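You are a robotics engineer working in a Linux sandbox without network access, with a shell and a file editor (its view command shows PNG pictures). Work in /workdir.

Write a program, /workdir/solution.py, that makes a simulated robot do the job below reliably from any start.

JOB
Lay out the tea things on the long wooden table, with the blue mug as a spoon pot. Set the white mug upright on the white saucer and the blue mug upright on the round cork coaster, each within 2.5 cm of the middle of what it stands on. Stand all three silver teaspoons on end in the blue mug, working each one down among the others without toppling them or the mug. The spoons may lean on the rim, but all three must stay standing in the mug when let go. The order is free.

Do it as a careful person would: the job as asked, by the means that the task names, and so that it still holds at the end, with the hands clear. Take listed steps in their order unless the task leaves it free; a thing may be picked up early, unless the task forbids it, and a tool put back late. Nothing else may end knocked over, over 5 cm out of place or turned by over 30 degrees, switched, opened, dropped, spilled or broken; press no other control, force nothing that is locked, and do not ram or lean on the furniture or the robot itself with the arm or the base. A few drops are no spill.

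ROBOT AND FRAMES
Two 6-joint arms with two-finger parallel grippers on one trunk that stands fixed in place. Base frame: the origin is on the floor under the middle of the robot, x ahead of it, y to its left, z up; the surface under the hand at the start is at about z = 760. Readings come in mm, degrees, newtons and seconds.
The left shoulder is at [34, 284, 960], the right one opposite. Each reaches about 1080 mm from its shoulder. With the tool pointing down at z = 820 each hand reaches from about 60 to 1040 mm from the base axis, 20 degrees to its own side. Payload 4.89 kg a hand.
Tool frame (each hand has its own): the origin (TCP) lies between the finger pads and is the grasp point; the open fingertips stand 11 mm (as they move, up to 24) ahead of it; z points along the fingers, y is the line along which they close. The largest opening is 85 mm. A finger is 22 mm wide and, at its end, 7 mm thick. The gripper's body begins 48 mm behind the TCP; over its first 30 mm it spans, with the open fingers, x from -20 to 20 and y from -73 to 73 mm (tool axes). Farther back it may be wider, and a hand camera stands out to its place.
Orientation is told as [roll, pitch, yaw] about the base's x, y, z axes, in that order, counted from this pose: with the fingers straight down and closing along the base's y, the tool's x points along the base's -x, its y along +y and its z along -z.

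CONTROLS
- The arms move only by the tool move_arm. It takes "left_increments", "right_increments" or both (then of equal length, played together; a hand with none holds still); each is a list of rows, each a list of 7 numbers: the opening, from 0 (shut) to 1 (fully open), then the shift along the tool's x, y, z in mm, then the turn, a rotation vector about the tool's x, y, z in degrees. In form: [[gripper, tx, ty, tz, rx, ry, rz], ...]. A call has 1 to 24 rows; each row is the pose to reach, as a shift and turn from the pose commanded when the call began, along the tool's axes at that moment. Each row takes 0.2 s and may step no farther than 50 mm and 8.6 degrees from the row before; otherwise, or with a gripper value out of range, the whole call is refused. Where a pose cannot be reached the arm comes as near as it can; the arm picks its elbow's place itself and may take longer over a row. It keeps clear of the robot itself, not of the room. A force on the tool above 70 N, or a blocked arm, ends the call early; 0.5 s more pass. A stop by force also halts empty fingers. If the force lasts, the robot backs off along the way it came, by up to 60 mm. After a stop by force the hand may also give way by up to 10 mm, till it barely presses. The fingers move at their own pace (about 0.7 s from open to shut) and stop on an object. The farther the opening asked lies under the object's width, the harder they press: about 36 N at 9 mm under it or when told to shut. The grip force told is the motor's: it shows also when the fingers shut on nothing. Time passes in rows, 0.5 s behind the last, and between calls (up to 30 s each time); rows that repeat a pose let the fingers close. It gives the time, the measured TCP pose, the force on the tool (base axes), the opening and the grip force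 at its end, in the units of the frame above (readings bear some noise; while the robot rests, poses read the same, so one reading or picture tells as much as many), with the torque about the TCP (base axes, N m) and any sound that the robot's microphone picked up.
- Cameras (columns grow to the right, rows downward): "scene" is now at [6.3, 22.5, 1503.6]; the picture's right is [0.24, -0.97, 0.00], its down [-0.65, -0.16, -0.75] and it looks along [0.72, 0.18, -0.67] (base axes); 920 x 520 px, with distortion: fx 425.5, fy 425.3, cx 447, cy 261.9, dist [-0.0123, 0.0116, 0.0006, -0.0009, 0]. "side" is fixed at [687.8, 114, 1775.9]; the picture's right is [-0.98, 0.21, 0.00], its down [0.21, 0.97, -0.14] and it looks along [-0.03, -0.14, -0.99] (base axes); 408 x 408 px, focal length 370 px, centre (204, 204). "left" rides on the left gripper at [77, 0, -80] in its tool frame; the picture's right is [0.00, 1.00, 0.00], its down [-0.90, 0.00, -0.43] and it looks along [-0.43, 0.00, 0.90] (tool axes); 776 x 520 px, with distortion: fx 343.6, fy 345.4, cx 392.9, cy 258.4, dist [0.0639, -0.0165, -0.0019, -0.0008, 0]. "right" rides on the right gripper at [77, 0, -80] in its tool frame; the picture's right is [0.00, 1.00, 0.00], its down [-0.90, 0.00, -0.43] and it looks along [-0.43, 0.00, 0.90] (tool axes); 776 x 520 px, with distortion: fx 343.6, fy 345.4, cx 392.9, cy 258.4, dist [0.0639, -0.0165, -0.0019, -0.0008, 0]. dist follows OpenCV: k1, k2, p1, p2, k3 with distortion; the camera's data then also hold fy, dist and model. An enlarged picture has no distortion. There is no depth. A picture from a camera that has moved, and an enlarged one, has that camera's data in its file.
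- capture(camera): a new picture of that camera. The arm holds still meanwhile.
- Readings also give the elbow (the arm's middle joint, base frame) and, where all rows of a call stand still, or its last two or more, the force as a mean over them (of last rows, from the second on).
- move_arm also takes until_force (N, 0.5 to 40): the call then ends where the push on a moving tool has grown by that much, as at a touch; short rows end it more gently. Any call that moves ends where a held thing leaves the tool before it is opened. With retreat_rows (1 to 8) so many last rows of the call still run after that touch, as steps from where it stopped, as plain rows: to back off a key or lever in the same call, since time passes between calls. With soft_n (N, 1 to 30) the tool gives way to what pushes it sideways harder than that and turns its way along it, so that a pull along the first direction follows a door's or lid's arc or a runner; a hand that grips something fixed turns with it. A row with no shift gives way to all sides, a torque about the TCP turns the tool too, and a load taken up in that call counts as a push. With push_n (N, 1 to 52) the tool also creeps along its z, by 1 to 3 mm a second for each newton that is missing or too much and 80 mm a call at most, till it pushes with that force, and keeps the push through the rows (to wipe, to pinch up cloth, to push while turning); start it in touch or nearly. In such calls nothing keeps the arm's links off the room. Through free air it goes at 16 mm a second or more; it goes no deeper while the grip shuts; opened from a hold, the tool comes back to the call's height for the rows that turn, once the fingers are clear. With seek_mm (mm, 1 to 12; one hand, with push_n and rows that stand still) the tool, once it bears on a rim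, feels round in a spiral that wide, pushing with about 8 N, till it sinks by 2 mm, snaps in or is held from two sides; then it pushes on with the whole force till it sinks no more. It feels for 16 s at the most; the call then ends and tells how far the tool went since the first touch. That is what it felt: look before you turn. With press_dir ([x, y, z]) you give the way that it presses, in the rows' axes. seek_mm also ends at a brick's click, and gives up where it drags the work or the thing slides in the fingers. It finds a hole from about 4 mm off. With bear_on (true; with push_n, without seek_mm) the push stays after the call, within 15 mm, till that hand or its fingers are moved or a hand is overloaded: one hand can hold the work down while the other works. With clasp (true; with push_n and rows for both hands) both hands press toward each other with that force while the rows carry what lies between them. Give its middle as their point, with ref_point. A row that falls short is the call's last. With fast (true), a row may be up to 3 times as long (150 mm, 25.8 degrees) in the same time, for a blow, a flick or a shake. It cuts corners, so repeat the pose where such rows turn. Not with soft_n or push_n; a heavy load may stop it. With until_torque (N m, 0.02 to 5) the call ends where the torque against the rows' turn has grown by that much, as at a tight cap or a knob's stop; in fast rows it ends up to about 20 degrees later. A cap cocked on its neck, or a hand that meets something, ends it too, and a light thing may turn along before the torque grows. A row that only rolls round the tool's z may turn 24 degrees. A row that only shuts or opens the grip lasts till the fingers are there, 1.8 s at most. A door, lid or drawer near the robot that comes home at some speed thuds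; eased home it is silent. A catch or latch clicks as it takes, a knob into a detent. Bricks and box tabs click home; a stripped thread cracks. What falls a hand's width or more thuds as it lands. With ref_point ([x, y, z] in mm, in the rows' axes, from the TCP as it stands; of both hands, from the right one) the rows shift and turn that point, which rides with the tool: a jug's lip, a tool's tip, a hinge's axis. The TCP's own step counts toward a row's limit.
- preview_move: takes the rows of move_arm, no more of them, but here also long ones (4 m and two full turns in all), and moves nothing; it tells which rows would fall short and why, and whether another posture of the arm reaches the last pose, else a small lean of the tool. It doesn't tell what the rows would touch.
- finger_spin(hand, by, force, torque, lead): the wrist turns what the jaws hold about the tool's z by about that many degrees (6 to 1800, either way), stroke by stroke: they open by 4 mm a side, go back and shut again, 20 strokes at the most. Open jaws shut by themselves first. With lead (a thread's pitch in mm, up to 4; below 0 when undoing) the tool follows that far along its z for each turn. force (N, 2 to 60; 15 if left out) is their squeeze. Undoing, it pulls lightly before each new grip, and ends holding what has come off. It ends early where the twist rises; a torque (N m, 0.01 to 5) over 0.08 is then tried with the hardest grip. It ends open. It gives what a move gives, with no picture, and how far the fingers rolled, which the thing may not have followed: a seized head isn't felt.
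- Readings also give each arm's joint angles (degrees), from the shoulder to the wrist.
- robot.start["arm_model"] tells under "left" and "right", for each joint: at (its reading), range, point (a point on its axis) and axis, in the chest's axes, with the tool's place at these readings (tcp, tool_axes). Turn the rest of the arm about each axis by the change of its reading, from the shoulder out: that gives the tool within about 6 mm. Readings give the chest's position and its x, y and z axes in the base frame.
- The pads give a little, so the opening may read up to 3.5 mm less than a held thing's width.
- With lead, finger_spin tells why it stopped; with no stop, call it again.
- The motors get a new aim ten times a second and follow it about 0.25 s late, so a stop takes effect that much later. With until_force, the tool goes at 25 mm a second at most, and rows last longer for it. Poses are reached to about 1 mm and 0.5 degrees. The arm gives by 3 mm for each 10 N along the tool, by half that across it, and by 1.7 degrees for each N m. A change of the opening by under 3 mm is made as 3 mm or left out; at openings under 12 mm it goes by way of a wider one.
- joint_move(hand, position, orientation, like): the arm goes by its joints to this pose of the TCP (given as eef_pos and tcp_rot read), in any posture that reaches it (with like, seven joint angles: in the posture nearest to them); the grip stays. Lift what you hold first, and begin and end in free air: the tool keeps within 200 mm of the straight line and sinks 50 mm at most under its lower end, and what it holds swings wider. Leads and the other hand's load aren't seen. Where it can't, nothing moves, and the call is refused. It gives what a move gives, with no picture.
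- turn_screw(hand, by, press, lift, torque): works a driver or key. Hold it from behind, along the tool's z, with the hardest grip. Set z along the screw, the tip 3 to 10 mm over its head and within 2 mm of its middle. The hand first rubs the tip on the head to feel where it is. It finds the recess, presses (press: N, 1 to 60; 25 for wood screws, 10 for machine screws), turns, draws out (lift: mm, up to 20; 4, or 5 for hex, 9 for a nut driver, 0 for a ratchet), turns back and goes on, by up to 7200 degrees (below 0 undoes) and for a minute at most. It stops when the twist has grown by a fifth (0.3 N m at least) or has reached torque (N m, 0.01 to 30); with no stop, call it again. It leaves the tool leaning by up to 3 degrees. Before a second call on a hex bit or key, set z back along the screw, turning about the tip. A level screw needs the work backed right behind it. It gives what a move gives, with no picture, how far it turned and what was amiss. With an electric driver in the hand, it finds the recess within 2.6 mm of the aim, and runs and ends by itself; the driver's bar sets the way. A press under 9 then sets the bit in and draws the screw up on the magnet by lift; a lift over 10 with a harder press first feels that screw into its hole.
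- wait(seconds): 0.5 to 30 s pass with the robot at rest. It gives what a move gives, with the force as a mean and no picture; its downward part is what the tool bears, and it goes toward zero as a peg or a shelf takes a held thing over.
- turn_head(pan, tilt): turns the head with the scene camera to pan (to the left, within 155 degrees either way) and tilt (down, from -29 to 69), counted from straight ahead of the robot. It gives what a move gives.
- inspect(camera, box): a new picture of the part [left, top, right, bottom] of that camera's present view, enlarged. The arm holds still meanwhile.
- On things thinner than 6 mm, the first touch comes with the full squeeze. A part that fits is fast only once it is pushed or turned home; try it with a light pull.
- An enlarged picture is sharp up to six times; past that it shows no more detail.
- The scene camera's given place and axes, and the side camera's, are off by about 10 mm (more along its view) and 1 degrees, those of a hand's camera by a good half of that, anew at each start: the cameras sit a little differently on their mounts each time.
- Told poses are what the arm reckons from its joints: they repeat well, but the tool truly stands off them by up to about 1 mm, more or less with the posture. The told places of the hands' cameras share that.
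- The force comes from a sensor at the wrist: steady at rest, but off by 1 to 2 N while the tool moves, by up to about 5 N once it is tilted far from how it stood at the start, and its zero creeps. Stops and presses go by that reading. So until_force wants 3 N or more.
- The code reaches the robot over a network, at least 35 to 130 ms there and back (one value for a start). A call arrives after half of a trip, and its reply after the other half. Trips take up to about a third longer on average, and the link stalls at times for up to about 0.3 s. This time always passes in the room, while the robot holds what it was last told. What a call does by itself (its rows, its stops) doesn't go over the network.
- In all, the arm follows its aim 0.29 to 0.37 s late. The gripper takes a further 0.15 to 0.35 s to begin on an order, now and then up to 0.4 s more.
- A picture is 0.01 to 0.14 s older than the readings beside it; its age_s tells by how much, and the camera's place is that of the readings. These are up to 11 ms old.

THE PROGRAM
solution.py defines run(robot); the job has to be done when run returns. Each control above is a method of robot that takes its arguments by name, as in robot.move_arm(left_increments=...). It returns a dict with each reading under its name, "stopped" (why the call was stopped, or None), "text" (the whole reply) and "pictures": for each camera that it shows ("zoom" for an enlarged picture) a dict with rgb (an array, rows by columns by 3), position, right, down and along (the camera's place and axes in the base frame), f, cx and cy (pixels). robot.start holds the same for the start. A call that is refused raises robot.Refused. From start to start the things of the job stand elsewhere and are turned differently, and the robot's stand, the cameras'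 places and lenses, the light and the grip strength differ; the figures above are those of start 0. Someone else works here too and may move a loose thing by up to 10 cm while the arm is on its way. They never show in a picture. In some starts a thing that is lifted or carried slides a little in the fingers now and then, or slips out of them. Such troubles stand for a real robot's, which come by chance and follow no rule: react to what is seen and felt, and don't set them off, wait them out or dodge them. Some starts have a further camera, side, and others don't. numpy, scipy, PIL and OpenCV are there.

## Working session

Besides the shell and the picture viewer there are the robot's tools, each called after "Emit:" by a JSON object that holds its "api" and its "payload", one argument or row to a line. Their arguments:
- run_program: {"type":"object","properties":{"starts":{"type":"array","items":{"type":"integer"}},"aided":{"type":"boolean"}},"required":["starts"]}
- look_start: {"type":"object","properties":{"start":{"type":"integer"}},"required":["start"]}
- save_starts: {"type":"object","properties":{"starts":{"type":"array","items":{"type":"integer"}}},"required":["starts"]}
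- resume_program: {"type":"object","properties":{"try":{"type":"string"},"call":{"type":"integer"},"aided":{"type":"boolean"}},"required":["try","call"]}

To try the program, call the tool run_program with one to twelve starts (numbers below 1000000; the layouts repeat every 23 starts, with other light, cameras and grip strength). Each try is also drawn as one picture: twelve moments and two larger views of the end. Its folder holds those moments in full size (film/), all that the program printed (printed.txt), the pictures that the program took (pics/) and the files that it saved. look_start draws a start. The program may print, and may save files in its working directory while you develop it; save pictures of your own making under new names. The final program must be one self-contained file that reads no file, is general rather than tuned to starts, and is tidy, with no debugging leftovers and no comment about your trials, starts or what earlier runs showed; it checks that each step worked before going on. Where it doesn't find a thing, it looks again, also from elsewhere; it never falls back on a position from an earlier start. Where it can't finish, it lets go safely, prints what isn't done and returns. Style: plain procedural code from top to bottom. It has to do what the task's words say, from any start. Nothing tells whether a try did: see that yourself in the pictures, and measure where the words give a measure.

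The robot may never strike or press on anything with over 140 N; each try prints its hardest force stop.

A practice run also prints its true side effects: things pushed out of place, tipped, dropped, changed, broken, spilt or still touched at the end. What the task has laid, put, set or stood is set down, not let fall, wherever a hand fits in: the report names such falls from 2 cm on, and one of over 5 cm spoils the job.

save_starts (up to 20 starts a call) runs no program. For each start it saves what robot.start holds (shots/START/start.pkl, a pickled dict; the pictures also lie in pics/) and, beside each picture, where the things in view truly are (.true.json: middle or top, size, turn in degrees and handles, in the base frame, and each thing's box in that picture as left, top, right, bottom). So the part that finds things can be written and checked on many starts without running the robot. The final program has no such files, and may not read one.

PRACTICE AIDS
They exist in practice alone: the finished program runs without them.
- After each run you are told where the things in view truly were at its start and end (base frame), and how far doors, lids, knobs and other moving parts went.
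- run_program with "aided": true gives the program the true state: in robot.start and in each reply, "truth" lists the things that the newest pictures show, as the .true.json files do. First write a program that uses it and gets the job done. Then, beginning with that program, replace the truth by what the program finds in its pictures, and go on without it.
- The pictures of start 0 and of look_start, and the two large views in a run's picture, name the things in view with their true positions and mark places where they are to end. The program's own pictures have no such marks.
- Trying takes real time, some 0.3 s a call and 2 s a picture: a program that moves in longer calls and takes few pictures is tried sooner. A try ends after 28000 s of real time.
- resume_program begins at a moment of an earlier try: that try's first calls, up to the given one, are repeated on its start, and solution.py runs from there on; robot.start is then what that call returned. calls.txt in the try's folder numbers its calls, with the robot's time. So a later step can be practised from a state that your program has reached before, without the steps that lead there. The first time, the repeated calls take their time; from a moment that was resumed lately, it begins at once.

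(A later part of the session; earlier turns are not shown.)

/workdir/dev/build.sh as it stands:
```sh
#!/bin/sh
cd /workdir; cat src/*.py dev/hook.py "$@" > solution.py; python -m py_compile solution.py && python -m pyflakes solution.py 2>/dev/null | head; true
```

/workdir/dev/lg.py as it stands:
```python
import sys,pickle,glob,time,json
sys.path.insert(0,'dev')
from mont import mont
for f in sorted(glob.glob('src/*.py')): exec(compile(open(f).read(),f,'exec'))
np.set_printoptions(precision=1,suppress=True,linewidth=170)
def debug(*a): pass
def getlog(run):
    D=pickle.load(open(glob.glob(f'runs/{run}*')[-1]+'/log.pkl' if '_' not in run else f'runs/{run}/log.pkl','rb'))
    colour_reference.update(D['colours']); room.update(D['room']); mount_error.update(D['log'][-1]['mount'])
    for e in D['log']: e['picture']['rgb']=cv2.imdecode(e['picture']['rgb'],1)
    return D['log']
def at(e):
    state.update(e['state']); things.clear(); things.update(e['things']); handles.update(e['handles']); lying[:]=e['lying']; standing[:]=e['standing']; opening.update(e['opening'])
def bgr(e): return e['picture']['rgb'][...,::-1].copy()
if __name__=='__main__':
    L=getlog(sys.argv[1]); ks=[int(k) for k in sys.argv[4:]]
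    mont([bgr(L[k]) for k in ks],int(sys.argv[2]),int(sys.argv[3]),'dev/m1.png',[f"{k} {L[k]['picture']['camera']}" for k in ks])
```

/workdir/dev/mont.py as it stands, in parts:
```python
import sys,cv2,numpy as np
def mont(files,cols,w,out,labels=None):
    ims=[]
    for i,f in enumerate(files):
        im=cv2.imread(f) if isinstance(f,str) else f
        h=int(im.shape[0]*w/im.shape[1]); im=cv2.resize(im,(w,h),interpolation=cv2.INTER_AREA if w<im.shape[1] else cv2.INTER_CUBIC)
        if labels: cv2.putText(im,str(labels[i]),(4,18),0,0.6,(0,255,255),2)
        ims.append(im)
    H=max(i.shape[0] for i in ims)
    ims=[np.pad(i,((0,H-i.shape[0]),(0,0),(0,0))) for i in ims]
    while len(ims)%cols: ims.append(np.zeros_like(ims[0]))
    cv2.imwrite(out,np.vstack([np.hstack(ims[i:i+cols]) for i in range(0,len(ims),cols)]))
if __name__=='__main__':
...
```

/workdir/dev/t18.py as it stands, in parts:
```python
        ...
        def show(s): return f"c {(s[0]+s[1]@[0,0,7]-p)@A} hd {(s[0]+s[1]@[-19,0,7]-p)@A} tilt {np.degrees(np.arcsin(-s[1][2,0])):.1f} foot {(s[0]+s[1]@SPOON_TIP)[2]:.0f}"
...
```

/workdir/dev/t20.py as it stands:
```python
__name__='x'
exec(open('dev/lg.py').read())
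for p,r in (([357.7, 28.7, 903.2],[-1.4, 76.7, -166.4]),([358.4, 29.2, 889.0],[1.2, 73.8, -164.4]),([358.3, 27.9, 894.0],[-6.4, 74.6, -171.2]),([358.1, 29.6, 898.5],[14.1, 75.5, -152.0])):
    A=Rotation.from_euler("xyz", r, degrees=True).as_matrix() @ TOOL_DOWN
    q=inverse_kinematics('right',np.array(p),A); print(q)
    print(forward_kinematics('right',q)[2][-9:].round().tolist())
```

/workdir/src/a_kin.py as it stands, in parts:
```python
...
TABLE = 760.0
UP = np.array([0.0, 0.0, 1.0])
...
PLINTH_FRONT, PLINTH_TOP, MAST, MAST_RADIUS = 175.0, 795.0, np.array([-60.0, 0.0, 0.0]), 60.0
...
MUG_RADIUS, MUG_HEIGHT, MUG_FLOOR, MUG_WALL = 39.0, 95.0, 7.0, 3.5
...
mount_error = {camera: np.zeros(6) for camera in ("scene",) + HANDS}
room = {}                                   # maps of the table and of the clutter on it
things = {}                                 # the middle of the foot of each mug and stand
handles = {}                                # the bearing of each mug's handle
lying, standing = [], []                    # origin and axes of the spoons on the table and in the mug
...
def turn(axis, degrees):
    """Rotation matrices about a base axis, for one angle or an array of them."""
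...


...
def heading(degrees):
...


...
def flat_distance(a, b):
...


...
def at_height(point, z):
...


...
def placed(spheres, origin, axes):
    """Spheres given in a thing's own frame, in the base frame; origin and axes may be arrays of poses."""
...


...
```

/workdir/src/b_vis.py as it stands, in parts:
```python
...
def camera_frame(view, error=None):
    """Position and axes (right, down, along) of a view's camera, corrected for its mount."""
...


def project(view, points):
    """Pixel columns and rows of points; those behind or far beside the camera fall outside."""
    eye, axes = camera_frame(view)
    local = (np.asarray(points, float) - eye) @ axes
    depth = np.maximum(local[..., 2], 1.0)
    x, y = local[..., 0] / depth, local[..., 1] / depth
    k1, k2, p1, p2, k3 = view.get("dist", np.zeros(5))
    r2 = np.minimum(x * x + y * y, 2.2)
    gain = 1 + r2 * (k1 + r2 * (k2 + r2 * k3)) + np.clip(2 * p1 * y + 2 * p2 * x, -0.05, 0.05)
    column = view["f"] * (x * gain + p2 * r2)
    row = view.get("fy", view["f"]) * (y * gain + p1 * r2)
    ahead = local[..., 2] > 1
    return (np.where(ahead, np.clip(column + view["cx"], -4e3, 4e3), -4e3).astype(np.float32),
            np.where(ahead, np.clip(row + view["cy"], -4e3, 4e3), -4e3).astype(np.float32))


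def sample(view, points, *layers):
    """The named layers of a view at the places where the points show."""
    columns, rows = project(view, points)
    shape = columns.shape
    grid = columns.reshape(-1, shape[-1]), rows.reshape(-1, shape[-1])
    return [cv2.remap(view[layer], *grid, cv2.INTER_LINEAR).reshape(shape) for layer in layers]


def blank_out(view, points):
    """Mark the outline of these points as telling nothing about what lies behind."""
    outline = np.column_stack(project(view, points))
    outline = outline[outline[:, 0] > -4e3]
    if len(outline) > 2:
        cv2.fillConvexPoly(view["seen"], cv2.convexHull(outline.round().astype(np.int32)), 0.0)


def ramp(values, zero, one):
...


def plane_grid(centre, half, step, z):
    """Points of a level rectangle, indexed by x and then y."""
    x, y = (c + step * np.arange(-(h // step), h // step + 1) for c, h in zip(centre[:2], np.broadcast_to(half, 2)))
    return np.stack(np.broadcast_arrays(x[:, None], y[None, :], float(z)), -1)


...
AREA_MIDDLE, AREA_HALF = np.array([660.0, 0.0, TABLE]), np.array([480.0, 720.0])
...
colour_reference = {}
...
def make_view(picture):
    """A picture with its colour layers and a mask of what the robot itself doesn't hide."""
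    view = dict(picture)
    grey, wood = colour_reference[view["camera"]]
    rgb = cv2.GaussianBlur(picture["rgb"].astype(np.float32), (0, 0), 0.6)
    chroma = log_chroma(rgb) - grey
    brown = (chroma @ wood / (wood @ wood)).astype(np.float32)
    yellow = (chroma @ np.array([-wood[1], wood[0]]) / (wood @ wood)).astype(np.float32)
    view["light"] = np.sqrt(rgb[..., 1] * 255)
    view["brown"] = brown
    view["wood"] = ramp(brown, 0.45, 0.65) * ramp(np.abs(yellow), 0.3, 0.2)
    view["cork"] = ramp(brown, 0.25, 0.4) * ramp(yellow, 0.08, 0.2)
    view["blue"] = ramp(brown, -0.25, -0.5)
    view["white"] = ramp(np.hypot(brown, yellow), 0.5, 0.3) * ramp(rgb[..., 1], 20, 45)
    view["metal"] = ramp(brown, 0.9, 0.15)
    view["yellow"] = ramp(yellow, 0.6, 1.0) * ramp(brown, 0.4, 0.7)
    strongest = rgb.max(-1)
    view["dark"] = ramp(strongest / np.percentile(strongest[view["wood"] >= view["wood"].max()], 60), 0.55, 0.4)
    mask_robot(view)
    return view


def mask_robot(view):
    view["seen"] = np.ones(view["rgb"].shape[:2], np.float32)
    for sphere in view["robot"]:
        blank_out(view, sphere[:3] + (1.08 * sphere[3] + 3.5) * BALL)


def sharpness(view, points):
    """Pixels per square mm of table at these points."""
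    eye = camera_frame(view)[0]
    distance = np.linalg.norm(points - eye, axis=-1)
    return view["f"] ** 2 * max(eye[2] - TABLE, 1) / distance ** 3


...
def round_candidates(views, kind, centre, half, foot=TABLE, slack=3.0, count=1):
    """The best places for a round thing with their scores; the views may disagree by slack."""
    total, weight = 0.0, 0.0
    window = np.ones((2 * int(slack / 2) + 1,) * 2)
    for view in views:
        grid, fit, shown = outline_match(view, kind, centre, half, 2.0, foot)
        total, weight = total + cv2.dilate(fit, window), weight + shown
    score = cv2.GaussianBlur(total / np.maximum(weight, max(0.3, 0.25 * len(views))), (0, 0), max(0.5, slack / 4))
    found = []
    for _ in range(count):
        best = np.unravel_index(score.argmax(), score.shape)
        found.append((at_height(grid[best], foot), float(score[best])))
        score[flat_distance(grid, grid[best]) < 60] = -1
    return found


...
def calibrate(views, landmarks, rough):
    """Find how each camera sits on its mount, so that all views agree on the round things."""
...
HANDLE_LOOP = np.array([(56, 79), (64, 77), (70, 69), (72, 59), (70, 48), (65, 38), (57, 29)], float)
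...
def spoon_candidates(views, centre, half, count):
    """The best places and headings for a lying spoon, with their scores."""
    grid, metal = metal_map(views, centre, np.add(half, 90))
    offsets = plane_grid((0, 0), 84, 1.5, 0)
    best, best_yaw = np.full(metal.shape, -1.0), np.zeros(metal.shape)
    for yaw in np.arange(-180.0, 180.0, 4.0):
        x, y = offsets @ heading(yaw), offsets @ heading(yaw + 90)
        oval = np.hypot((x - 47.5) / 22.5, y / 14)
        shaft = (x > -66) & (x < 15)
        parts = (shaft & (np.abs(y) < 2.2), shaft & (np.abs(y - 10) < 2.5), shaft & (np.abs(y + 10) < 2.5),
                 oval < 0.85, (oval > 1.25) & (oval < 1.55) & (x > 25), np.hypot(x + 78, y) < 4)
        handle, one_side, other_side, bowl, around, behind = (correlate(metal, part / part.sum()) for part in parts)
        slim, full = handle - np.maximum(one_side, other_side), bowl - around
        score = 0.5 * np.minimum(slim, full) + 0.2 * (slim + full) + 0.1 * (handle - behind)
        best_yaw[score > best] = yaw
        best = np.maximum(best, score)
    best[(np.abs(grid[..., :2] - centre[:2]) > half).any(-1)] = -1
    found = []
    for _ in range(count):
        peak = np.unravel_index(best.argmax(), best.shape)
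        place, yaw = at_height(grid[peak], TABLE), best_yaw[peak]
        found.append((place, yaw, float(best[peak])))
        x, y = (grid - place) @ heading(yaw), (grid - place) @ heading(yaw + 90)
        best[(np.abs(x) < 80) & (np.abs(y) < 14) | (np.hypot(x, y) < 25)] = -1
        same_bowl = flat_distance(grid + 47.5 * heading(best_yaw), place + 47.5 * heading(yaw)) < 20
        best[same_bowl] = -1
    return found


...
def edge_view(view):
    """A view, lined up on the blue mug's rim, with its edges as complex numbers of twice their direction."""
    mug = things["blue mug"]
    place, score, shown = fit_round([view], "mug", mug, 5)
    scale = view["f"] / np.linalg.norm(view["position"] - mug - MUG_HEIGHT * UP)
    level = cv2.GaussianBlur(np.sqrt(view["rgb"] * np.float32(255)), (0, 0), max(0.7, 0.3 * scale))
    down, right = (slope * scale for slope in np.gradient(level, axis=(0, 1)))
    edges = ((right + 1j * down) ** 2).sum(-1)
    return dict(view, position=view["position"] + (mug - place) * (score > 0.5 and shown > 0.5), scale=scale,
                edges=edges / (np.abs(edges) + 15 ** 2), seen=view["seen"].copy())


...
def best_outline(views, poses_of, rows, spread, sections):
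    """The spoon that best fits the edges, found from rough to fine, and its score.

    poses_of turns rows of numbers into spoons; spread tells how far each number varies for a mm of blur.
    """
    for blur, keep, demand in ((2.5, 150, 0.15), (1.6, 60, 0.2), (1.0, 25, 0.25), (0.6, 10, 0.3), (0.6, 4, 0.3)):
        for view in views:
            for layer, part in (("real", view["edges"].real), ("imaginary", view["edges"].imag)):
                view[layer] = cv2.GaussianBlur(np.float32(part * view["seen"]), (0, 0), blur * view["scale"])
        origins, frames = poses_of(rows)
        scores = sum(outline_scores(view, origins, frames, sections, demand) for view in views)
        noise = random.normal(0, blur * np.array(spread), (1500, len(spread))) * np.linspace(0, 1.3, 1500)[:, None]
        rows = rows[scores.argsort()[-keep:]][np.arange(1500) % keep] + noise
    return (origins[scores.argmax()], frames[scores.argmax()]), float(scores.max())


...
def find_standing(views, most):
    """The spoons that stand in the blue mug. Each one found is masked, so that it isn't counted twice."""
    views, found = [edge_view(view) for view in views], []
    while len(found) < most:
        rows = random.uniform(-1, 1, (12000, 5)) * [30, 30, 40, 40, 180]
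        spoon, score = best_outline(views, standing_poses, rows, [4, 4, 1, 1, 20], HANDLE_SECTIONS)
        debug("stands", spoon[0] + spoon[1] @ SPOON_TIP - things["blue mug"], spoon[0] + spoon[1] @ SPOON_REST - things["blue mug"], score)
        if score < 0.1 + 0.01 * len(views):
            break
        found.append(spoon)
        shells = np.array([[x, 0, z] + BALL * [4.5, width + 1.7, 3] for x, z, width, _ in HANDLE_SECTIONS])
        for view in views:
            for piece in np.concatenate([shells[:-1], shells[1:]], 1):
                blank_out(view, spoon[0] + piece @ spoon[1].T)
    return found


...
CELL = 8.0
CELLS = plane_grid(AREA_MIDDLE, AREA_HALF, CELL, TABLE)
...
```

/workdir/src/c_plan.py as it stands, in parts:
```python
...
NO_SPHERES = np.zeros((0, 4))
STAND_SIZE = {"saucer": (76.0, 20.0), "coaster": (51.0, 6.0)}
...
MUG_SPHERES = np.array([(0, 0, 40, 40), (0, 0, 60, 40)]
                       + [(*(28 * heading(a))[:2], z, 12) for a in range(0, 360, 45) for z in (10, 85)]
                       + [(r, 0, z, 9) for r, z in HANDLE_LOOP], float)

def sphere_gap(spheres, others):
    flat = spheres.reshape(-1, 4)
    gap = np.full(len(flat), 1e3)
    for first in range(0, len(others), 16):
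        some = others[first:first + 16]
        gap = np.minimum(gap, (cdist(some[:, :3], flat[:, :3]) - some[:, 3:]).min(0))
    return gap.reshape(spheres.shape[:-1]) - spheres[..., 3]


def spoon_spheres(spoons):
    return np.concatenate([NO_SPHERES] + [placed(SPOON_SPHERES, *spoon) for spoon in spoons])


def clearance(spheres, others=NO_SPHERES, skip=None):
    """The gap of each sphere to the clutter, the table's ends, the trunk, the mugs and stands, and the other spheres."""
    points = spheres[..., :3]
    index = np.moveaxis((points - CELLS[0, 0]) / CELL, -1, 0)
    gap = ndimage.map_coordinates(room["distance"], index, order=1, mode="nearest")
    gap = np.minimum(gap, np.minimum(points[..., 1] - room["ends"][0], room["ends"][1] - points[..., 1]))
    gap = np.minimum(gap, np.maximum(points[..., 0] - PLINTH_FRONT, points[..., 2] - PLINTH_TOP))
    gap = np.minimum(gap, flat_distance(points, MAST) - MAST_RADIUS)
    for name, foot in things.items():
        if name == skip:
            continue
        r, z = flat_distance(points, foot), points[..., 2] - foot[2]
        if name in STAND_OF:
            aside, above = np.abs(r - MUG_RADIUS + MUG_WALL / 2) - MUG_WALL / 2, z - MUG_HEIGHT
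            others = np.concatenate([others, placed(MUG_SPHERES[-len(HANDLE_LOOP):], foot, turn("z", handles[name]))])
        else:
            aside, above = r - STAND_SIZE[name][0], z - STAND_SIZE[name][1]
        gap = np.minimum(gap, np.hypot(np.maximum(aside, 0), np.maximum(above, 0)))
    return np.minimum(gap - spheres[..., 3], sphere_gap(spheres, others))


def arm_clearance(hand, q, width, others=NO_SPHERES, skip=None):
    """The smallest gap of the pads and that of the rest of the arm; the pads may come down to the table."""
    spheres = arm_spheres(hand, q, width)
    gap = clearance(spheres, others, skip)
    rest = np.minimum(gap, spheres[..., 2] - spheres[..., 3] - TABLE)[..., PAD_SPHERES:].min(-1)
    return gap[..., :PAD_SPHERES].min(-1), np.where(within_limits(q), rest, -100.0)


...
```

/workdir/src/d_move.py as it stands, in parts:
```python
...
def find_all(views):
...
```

```bash
cd /workdir; cp -r src dev/src_v3; grep -n '"brown"\|"bare"\|"seen"\]\|"wood"\|"dark"' src/*.py; python - <<'EOF'
import re
def sub(f,a,b):
    s=open(f).read(); assert s.count(a)==1,(f,a,s.count(a)); open(f,'w').write(s.replace(a,b))
V='src/b_vis.py'
sub(V,'''    local = (np.asarray(points, float) - eye) @ axes
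''','''    local = (np.float32(points) - np.float32(eye)) @ np.float32(axes)
''')
sub(V,'''    k1, k2, p1, p2, k3 = view.get("dist", np.zeros(5))
''','''    k1, k2, p1, p2, k3 = np.float32(view.get("dist", np.zeros(5)))
''')
sub(V,'''    column = view["f"] * (x * gain + p2 * r2)
    row = view.get("fy", view["f"]) * (y * gain + p1 * r2)
    ahead = local[..., 2] > 1
    return (np.where(ahead, np.clip(column + view["cx"], -4e3, 4e3), -4e3).astype(np.float32),
            np.where(ahead, np.clip(row + view["cy"], -4e3, 4e3), -4e3).astype(np.float32))
''','''    column = float(view["cx"]) + float(view["f"]) * (x * gain + p2 * r2)
    row = float(view["cy"]) + float(view.get("fy", view["f"])) * (y * gain + p1 * r2)
    return [np.where(local[..., 2] > 1, np.clip(part, -4e3, 4e3), -4e3).astype(np.float32) for part in (column, row)]
''')
sub(V,'''    """The named layers of a view at the places where the points show."""
''','''    """The named layers of a view at the places where the points show. Layers of bytes are told from 0 to 1."""
''')
sub(V,'''    return [cv2.remap(view[layer], *grid, cv2.INTER_LINEAR).reshape(shape) for layer in layers]
''','''    values = [cv2.remap(view[layer], *grid, cv2.INTER_LINEAR).reshape(shape) for layer in layers]
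    return [part / np.float32(255) if part.dtype == np.uint8 else part for part in values]
''')
sub(V,'''cv2.convexHull(outline.round().astype(np.int32)), 0.0)''','''cv2.convexHull(outline.round().astype(np.int32)), 0)''')
sub(V,'''    view = dict(picture)
    grey, wood = colour_reference[view["camera"]]
''','''    grey, wood = colour_reference[picture["camera"]]
''')
s=open(V).read()
a=s.index('    view["light"] = np.sqrt(rgb[..., 1] * 255)'); b=s.index('    mask_robot(view)\n    return view')
s=s[:a]+'''    wooden, strongest = ramp(brown, 0.45, 0.65) * ramp(np.abs(yellow), 0.3, 0.2), rgb.max(-1)
    dark = ramp(strongest / np.percentile(strongest[wooden >= wooden.max()], 60), 0.55, 0.4)
    shares = dict(bare=cv2.erode(wooden * (1 - dark), np.ones((2, 2))), dark=dark, metal=ramp(brown, 0.9, 0.15),
                  cork=ramp(brown, 0.25, 0.4) * ramp(yellow, 0.08, 0.2), blue=ramp(brown, -0.25, -0.5),
                  white=ramp(np.hypot(brown, yellow), 0.5, 0.3) * ramp(rgb[..., 1], 20, 45),
                  yellow=ramp(yellow, 0.6, 1.0) * ramp(brown, 0.4, 0.7))
    view = {name: np.uint8(255 * share + 0.5) for name, share in shares.items()}
    view.update(picture, light=np.sqrt(rgb[..., 1] * 255))
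'''+s[b:]
open(V,'w').write(s)
sub(V,'''np.ones(view["rgb"].shape[:2], np.float32)''','''np.full(view["rgb"].shape[:2], 255, np.uint8)''')
sub(V,'''np.float32(part * view["seen"])''','''np.float32(part * (view["seen"] > 0))''')
sub(V,'''    for view in views:
        view["bare"] = cv2.erode(view["wood"] * (1 - view["dark"]), np.ones((2, 2))) * view["seen"]
''','''    for view in views:
        view["bare"] &= view["seen"]
''')
sub(V,'''    return np.stack(np.broadcast_arrays(x[:, None], y[None, :], float(z)), -1)
''','''    return np.stack(np.broadcast_arrays(x[:, None], y[None, :], z), -1, dtype=np.float32)
''')
sub(V,'''    eye = camera_frame(view)[0]
    distance = np.linalg.norm(points - eye, axis=-1)
    return view["f"] ** 2 * max(eye[2] - TABLE, 1) / distance ** 3
''','''    eye = np.float32(camera_frame(view)[0])
    return float(view["f"] ** 2 * max(eye[2] - TABLE, 1)) / np.linalg.norm(points - eye, axis=-1) ** 3
''')
P='src/c_plan.py'
s=open(P).read()
a=s.index('def sphere_gap'); b=s.index('def spoon_spheres')
s=s[:a]+'''def in_batches(measure, spheres, size):
    """A measure for each sphere, taken for so many at a time to spare memory."""
    flat = spheres.reshape(-1, 4)
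    return np.concatenate([measure(part) for part in np.array_split(flat, len(flat) // size + 1)]).reshape(spheres.shape[:-1])


def sphere_gap(spheres, others):
    return in_batches(lambda part: (cdist(others[:, :3], part[:, :3]) - others[:, 3:]).min(0, initial=1e3) - part[:, 3],
                      spheres, 1000)


'''+s[b:]
a=s.index('def clearance'); b=s.index('def arm_clearance')
s=s[:a]+'''def room_gap(points, skip):
    """The distance of points from the clutter, the table's ends, the trunk, and the mugs and stands other than skip."""
    gap = ndimage.map_coordinates(room["distance"], (points - CELLS[0, 0]).T / CELL, order=1, mode="nearest")
    gap = np.minimum(gap, np.minimum(points[:, 1] - room["ends"][0], room["ends"][1] - points[:, 1]))
    gap = np.minimum(gap, np.maximum(points[:, 0] - PLINTH_FRONT, points[:, 2] - PLINTH_TOP))
    gap = np.minimum(gap, flat_distance(points, MAST) - MAST_RADIUS)
    for name in set(things) - {skip}:
        r, z = flat_distance(points, things[name]), points[:, 2] - things[name][2]
        if name in STAND_OF:
            aside, above = np.abs(r - MUG_RADIUS + MUG_WALL / 2) - MUG_WALL / 2, z - MUG_HEIGHT
        else:
            aside, above = r - STAND_SIZE[name][0], z - STAND_SIZE[name][1]
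        gap = np.minimum(gap, np.hypot(np.maximum(aside, 0), np.maximum(above, 0)))
    return gap


def clearance(spheres, others=NO_SPHERES, skip=None):
    """The gap of each sphere to what stands in the room and to the other spheres."""
    loops = [placed(MUG_SPHERES[-len(HANDLE_LOOP):], things[name], turn("z", handles[name]))
             for name in STAND_OF if name in things and name != skip]
    gap = in_batches(lambda part: room_gap(part[:, :3], skip) - part[:, 3], spheres, 20000)
    return np.minimum(gap, sphere_gap(spheres, np.concatenate([others] + loops)))


'''+s[b:]
open(P,'w').write(s)
EOF
python dev/t20.py 013_start11
```

```text
src/b_vis.py:39:        cv2.fillConvexPoly(view["seen"], cv2.convexHull(outline.round().astype(np.int32)), 0.0)
src/b_vis.py:92:    view["brown"] = brown
src/b_vis.py:93:    view["wood"] = ramp(brown, 0.45, 0.65) * ramp(np.abs(yellow), 0.3, 0.2)
src/b_vis.py:100:    view["dark"] = ramp(strongest / np.percentile(strongest[view["wood"] >= view["wood"].max()], 60), 0.55, 0.4)
src/b_vis.py:106:    view["seen"] = np.ones(view["rgb"].shape[:2], np.float32)
src/b_vis.py:360:                edges=edges / (np.abs(edges) + 15 ** 2), seen=view["seen"].copy())
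src/b_vis.py:391:                view[layer] = cv2.GaussianBlur(np.float32(part * view["seen"]), (0, 0), blur * view["scale"])
src/b_vis.py:449:        view["bare"] = cv2.erode(view["wood"] * (1 - view["dark"]), np.ones((2, 2))) * view["seen"]
src/b_vis.py:450:    votes = sum(sample(view, CELLS, "bare")[0] > 0.6 for view in views)
src/b_vis.py:457:        rising &= sum(sample(view, CELLS + height * UP, "bare")[0] > 0.6 for view in views) == 0
src/b_vis.py:485:    kettle, bottle = find_upright(views, "dark", 5, 93), find_upright(views, "yellow", 210, 14)
src/b_vis.py:493:    room["bare"] = ndimage.distance_transform_edt(heights == 0) * CELL
src/c_plan.py:74:    return (points[..., 2] - TABLE) / 100 + 2 * risk(map_value(room["bare"], points) + 15, 70) + \
src/c_plan.py:82:    gap = np.minimum(gap, np.minimum(map_value(room["bare"], grid), map_value(room["inside"], grid)))
src/d_move.py:143:    masked = [dict(view, seen=view["seen"].copy()) for view in views]
imports 93
log 227
[(520, 920, 3), (518, 920, 3), (520, 776, 3)]
make_view        base 0 keep 66 peak +92 MB  0.8s rss 333
cands            base 66 keep 0 peak +39 MB  3.4s rss 340
calib            base 66 keep 0 peak +8 MB  5.0s rss 342
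find_all         base 66 keep 8 peak +105 MB  22.9s rss 369
spoonc           base 74 keep 0 peak +99 MB  15.8s rss 395
map              base 74 keep 0 peak +48 MB  2.5s rss 369
plan_mug         base 8 keep 1 peak +59 MB  1.8s rss 369
route            base 10 keep 0 peak +81 MB  0.5s rss 370
view             base 10 keep 0 peak +6 MB  0.1s rss 370
shift            base 10 keep 0 peak +21 MB  0.9s rss 370
spoon            base 10 keep 0 peak +26 MB  2.2s rss 370
[(519, 776, 3), (519, 776, 3), (518, 920, 3)]
standing         base 24 keep 0 peak +69 MB  1.5s rss 370
443
```

```bash
cd /workdir; cat > dev/sub.py <<'EOF'
def sub(f,a,b):
    s=open(f).read(); assert s.count(a)==1,(f,a,s.count(a)); open(f,'w').write(s.replace(a,b))
K,V,P,M,J=['src/'+n+'.py' for n in ('a_kin','b_vis','c_plan','d_move','e_job')]
EOF
python - <<'EOF'
exec(open('dev/sub.py').read())
sub(V,'''    best, best_yaw = np.full(metal.shape, -1.0), np.zeros(metal.shape)
''','''    best, best_yaw = np.full_like(metal, -1), np.zeros_like(metal)
''')
sub(V,'''        place, yaw = at_height(grid[peak], TABLE), best_yaw[peak]
        found.append((place, yaw, float(best[peak])))
        x, y = (grid - place) @ heading(yaw), (grid - place) @ heading(yaw + 90)
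        best[(np.abs(x) < 80) & (np.abs(y) < 14) | (np.hypot(x, y) < 25)] = -1
        same_bowl = flat_distance(grid + 47.5 * heading(best_yaw), place + 47.5 * heading(yaw)) < 20
        best[same_bowl] = -1
''','''        place, yaw = at_height(grid[peak], TABLE), float(best_yaw[peak])
        found.append((place, yaw, float(best[peak])))
        near = flat_distance(grid, grid[peak]) < 120
        x, y = (grid[near] - place) @ heading(yaw), (grid[near] - place) @ heading(yaw + 90)
        same_bowl = flat_distance(grid[near] + 47.5 * heading(best_yaw[near]), place + 47.5 * heading(yaw)) < 20
        best[near] = np.where((np.abs(x) < 80) & (np.abs(y) < 14) | (np.hypot(x, y) < 25) | same_bowl, -1, best[near])
''')
sub(V,'''    edges = ((right + 1j * down) ** 2).sum(-1)
''','''    edges = np.complex64(((right + 1j * down) ** 2).sum(-1))
''')
sub(V,'''    scale = view["f"] / np.linalg.norm(view["position"] - mug - MUG_HEIGHT * UP)
''','''    scale = float(view["f"] / np.linalg.norm(view["position"] - mug - MUG_HEIGHT * UP))
''')
sub(V,'''(12000, 5)''','''(12000, 5)''')
EOF
python dev/t20.py 013_start11 | grep -v '^\['
cat > dev/t21.py <<'EOF'
# survey perception offline vs truth
import sys
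__name__='x'; exec(open('dev/lg.py').read())
for run_ in sys.argv[1:]:
    L=getlog(run_); at(L[13]); things.clear(); lying.clear(); standing.clear()
    for c in mount_error: mount_error[c]=np.zeros(6)
    views=[make_view(e['picture']) for e in L[:14]]
    marks=[(kind, place) for kind, count in (("mug", 2), ("saucer", 1), ("coaster", 1)) for place, _ in round_candidates(views[2:], kind, AREA_MIDDLE, AREA_HALF, slack=10, count=count)]
    calibrate(views, calibrate(views, marks, rough=True), rough=False)
    H=room['heights'].copy()
    find_all(views)
    e=L[14]
    print(run_,{k:round(float(flat_distance(v,e['things'][k])),2) for k,v in things.items()},[round(float(min(flat_distance(s[0],o[0]) for o in e['lying'])),2) for s in lying], handles, e['handles'])
EOF
python dev/t21.py 013_start11 013_start20
```

```text
imports 93
log 227
make_view        base 0 keep 66 peak +92 MB  1.2s rss 332
cands            base 66 keep 0 peak +39 MB  4.8s rss 332
calib            base 66 keep 0 peak +8 MB  7.0s rss 333
find_all         base 66 keep 8 peak +61 MB  28.2s rss 376
spoonc           base 74 keep 0 peak +55 MB  16.2s rss 397
map              base 74 keep 0 peak +48 MB  2.3s rss 403
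plan_mug         base 8 keep 1 peak +59 MB  1.5s rss 403
route            base 10 keep 0 peak +81 MB  0.5s rss 403
view             base 10 keep 0 peak +6 MB  0.1s rss 403
shift            base 10 keep 0 peak +21 MB  1.0s rss 403
spoon            base 10 keep 0 peak +26 MB  2.4s rss 404
standing         base 24 keep 0 peak +54 MB  1.5s rss 404
404
013_start11 {'white mug': 0.0, 'blue mug': 0.0, 'saucer': 0.0, 'coaster': 0.0} [0.0, 0.0, 0.0] {'white mug': -120.0, 'blue mug': 111.0} {'blue mug': 111.0, 'white mug': -120.0}
013_start20 {'white mug': 0.0, 'blue mug': 0.0, 'saucer': 0.0, 'coaster': 0.01} [0.0, 0.0, 0.27] {'white mug': -120.0, 'blue mug': 108.0} {'blue mug': 108.0, 'white mug': -120.0}
```

```bash
cd /workdir; sed -n 8,16p runs/013_start20/debug.txt; sed -n 17,28p runs/013_start20/moves.txt | cut -c1-170; python - <<'EOF'
__name__='x'; exec(open('dev/lg.py').read())
L=getlog('013_start20')
for k in (13,14,15,16,17,18):
    e=L[k]; print(k,e['call'],e['picture']['camera'],[(t['name'],t.get('middle') or t.get('top')) for t in (e['truth'] or []) if 'white mug' in t['name']] if isinstance(e['truth'],list) else e['truth'])
L=getlog('013_start31'); print(len(L))
import os
os.path.exists('dev/m1.png') and os.remove('dev/m1.png')
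ks=list(range(len(L)-5,len(L))); print([L[k]['picture']['camera'] for k in ks])
ks=[k for k in range(len(L)-25,len(L)) if 'dist' not in L[k]['picture']]; print(ks)
mont([bgr(L[k]) for k in ks[-6:]],3,500,'dev/m1.png',[str(k) for k in ks[-6:]])
EOF
tail -12 runs/013_start31/debug.txt
```

```text
[33 51.7 p14] things white mug:[476.   46.4 760. ] blue mug:[ 916.4 -131.   760. ] saucer:[ 699.7 -164.8  760. ] coaster:[927.   52.6 760. ] blue mug:108.00 white mug:-120.00
[33 51.7 p14] plan white mug (left 1.66 (12.12 9.64 52.38 18.73) -106.53 [ 699.7 -164.8  766. ])
[38 94.5 p16] locate white mug [475.8  47.  760. ] 1.26 1.65
[41 100.9 p16] pinched 0.00
[41 100.9 p16] SETBACK white mug None
[75 161.1 p30] mugs (([491.8  -9.9 763. ] 0.93 12.00) ([ 913.9 -129.9  763. ] 0.92 9.86)) (0.00 0.91)
[75 161.1 p30] survey saucer [ 699.7 -164.6  760. ] 0.98
[75 161.1 p30] survey coaster [926.8  52.7 760. ] 0.78
[75 161.1 p30] spoon [823.1 274.4 760. ] 52.00 0.75 0.59
31 48.2 right 9 [519.6, -279.6, 1150.3] [-0.1, 0.2, 90.1] F [0.5, 0.2, -0.2] w 85.3 0.1  
33 51.7 right 13 [400.3, -349.7, 1200.6] [0.2, -0.1, 0.0] F [0.5, 0.1, -0.4] w 85.3 0.1  
34 87.3 right 24 [792.7, -246.3, 1118.3] [12.3, -6.0, 157.1] F [0.3, -0.6, 0.1] w 85.3 0.1  
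35 93.4 left 24 [469.9, 98.8, 937.5] [-0.5, -1.3, -167.2] F [-0.3, 0.1, -0.2] w 33.6 0.1  
36 94.5 left 2 [475.8, 83.3, 916.4] [0.3, 2.3, 179.7] F [0.0, 0.3, -0.3] w 33.6 0.0  
39 95.8 left 1 [476.0, 84.4, 900.7] [0.3, 2.3, 179.8] F [-0.4, 0.8, -0.5] w 33.6 0.0  
40 99.2 left 13 [476.1, 84.7, 851.3] [0.3, 2.3, 179.8] F [-0.3, 0.5, -0.3] w 33.6 0.0  
41 100.9 left 2 [476.1, 84.6, 851.3] [-0.2, 2.3, 179.7] F [-0.9, 0.6, -0.2] w 0.0 30.2  
42 102.7 left 2 [476.1, 84.6, 851.3] [-0.2, 2.3, 179.7] F [-0.7, 0.5, 0.0] w 24.1 0.1  
43 104.6 left 6 [475.1, 84.6, 921.4] [-0.2, 2.3, 179.7] F [-0.9, 0.1, -0.4] w 24.1 0.0  
44 110.9 left 24 [416.3, 326.3, 1176.3] [-1.5, -1.1, -13.7] F [-1.2, 0.3, -0.7] w 85.3 0.1  
45 112.0 left 2 [400.1, 349.7, 1199.8] [0.1, 0.0, 0.0] F [-0.1, 0.1, -0.4] w 85.3 0.1  
13 32 right []
14 37 scene []
15 38 left []
16 48 scene []
17 49 scene []
18 51 left []
85
['left', 'left', 'right', 'right', 'scene']
[62, 64, 65, 67, 81, 83, 84]
[193 384.6 p80] survey saucer [550.7 267.5 760. ] 0.96
[193 384.6 p80] survey coaster [347.9  32.6 760. ] 0.65
[193 384.6 p80] spoon [592.  275.1 760. ] -88.00 0.32 0.15
[193 384.6 p80] spoon [514.3 267.5 775.1] -92.00 0.29 0.15
[193 384.6 p80] spoon [468.3 100.2 775.1] -96.00 0.28 0.23
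[193 384.6 p80] spoon [532.1 306.4 760. ] -152.00 0.28 0.14
[193 384.6 p80] things blue mug:[350.6  32.4 766. ] white mug:[550.8 266.1 766. ] saucer:[550.7 267.5 760. ] coaster:[347.9  32.6 760. ] white mug:72.00 blue mug:6.00
[200 424.8 p85] locate blue mug [350.5  31.2 766. ] 1.08 2.00
[200 424.8 p85] stands [  6.8 -10.2   7. ] [-28.1 -18.6  91.8] 0.24
[200 424.8 p85] stands [15.5 -1.9  7. ] [-18.1  24.8  88.4] 0.20
[200 424.8 p85] stands [25.1 11.6  7. ] [-25.8  10.9  83.7] 0.17
[202 437.1 p85] end 797.72
```

View /workdir/dev/m1.png

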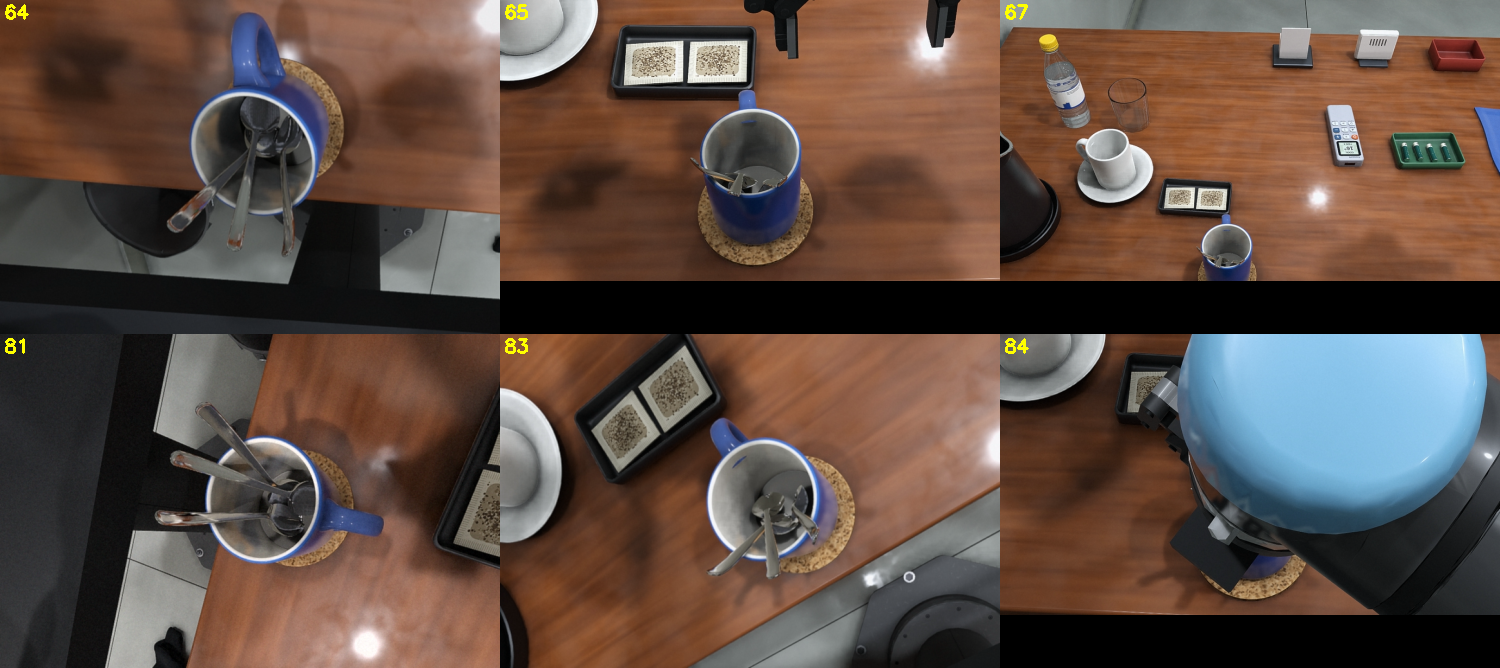

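```bash
cd /workdir; sh dev/build.sh; (while true; do echo $(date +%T) $(free -m | awk 'NR==2{print $3}') $(ps -eo rss= --sort=-rss | head -3 | awk '{printf "%d ", $1/1024}'); sleep 3; done > dev/mem.txt 2>&1 &) ; echo ok
```

```text
ok
```

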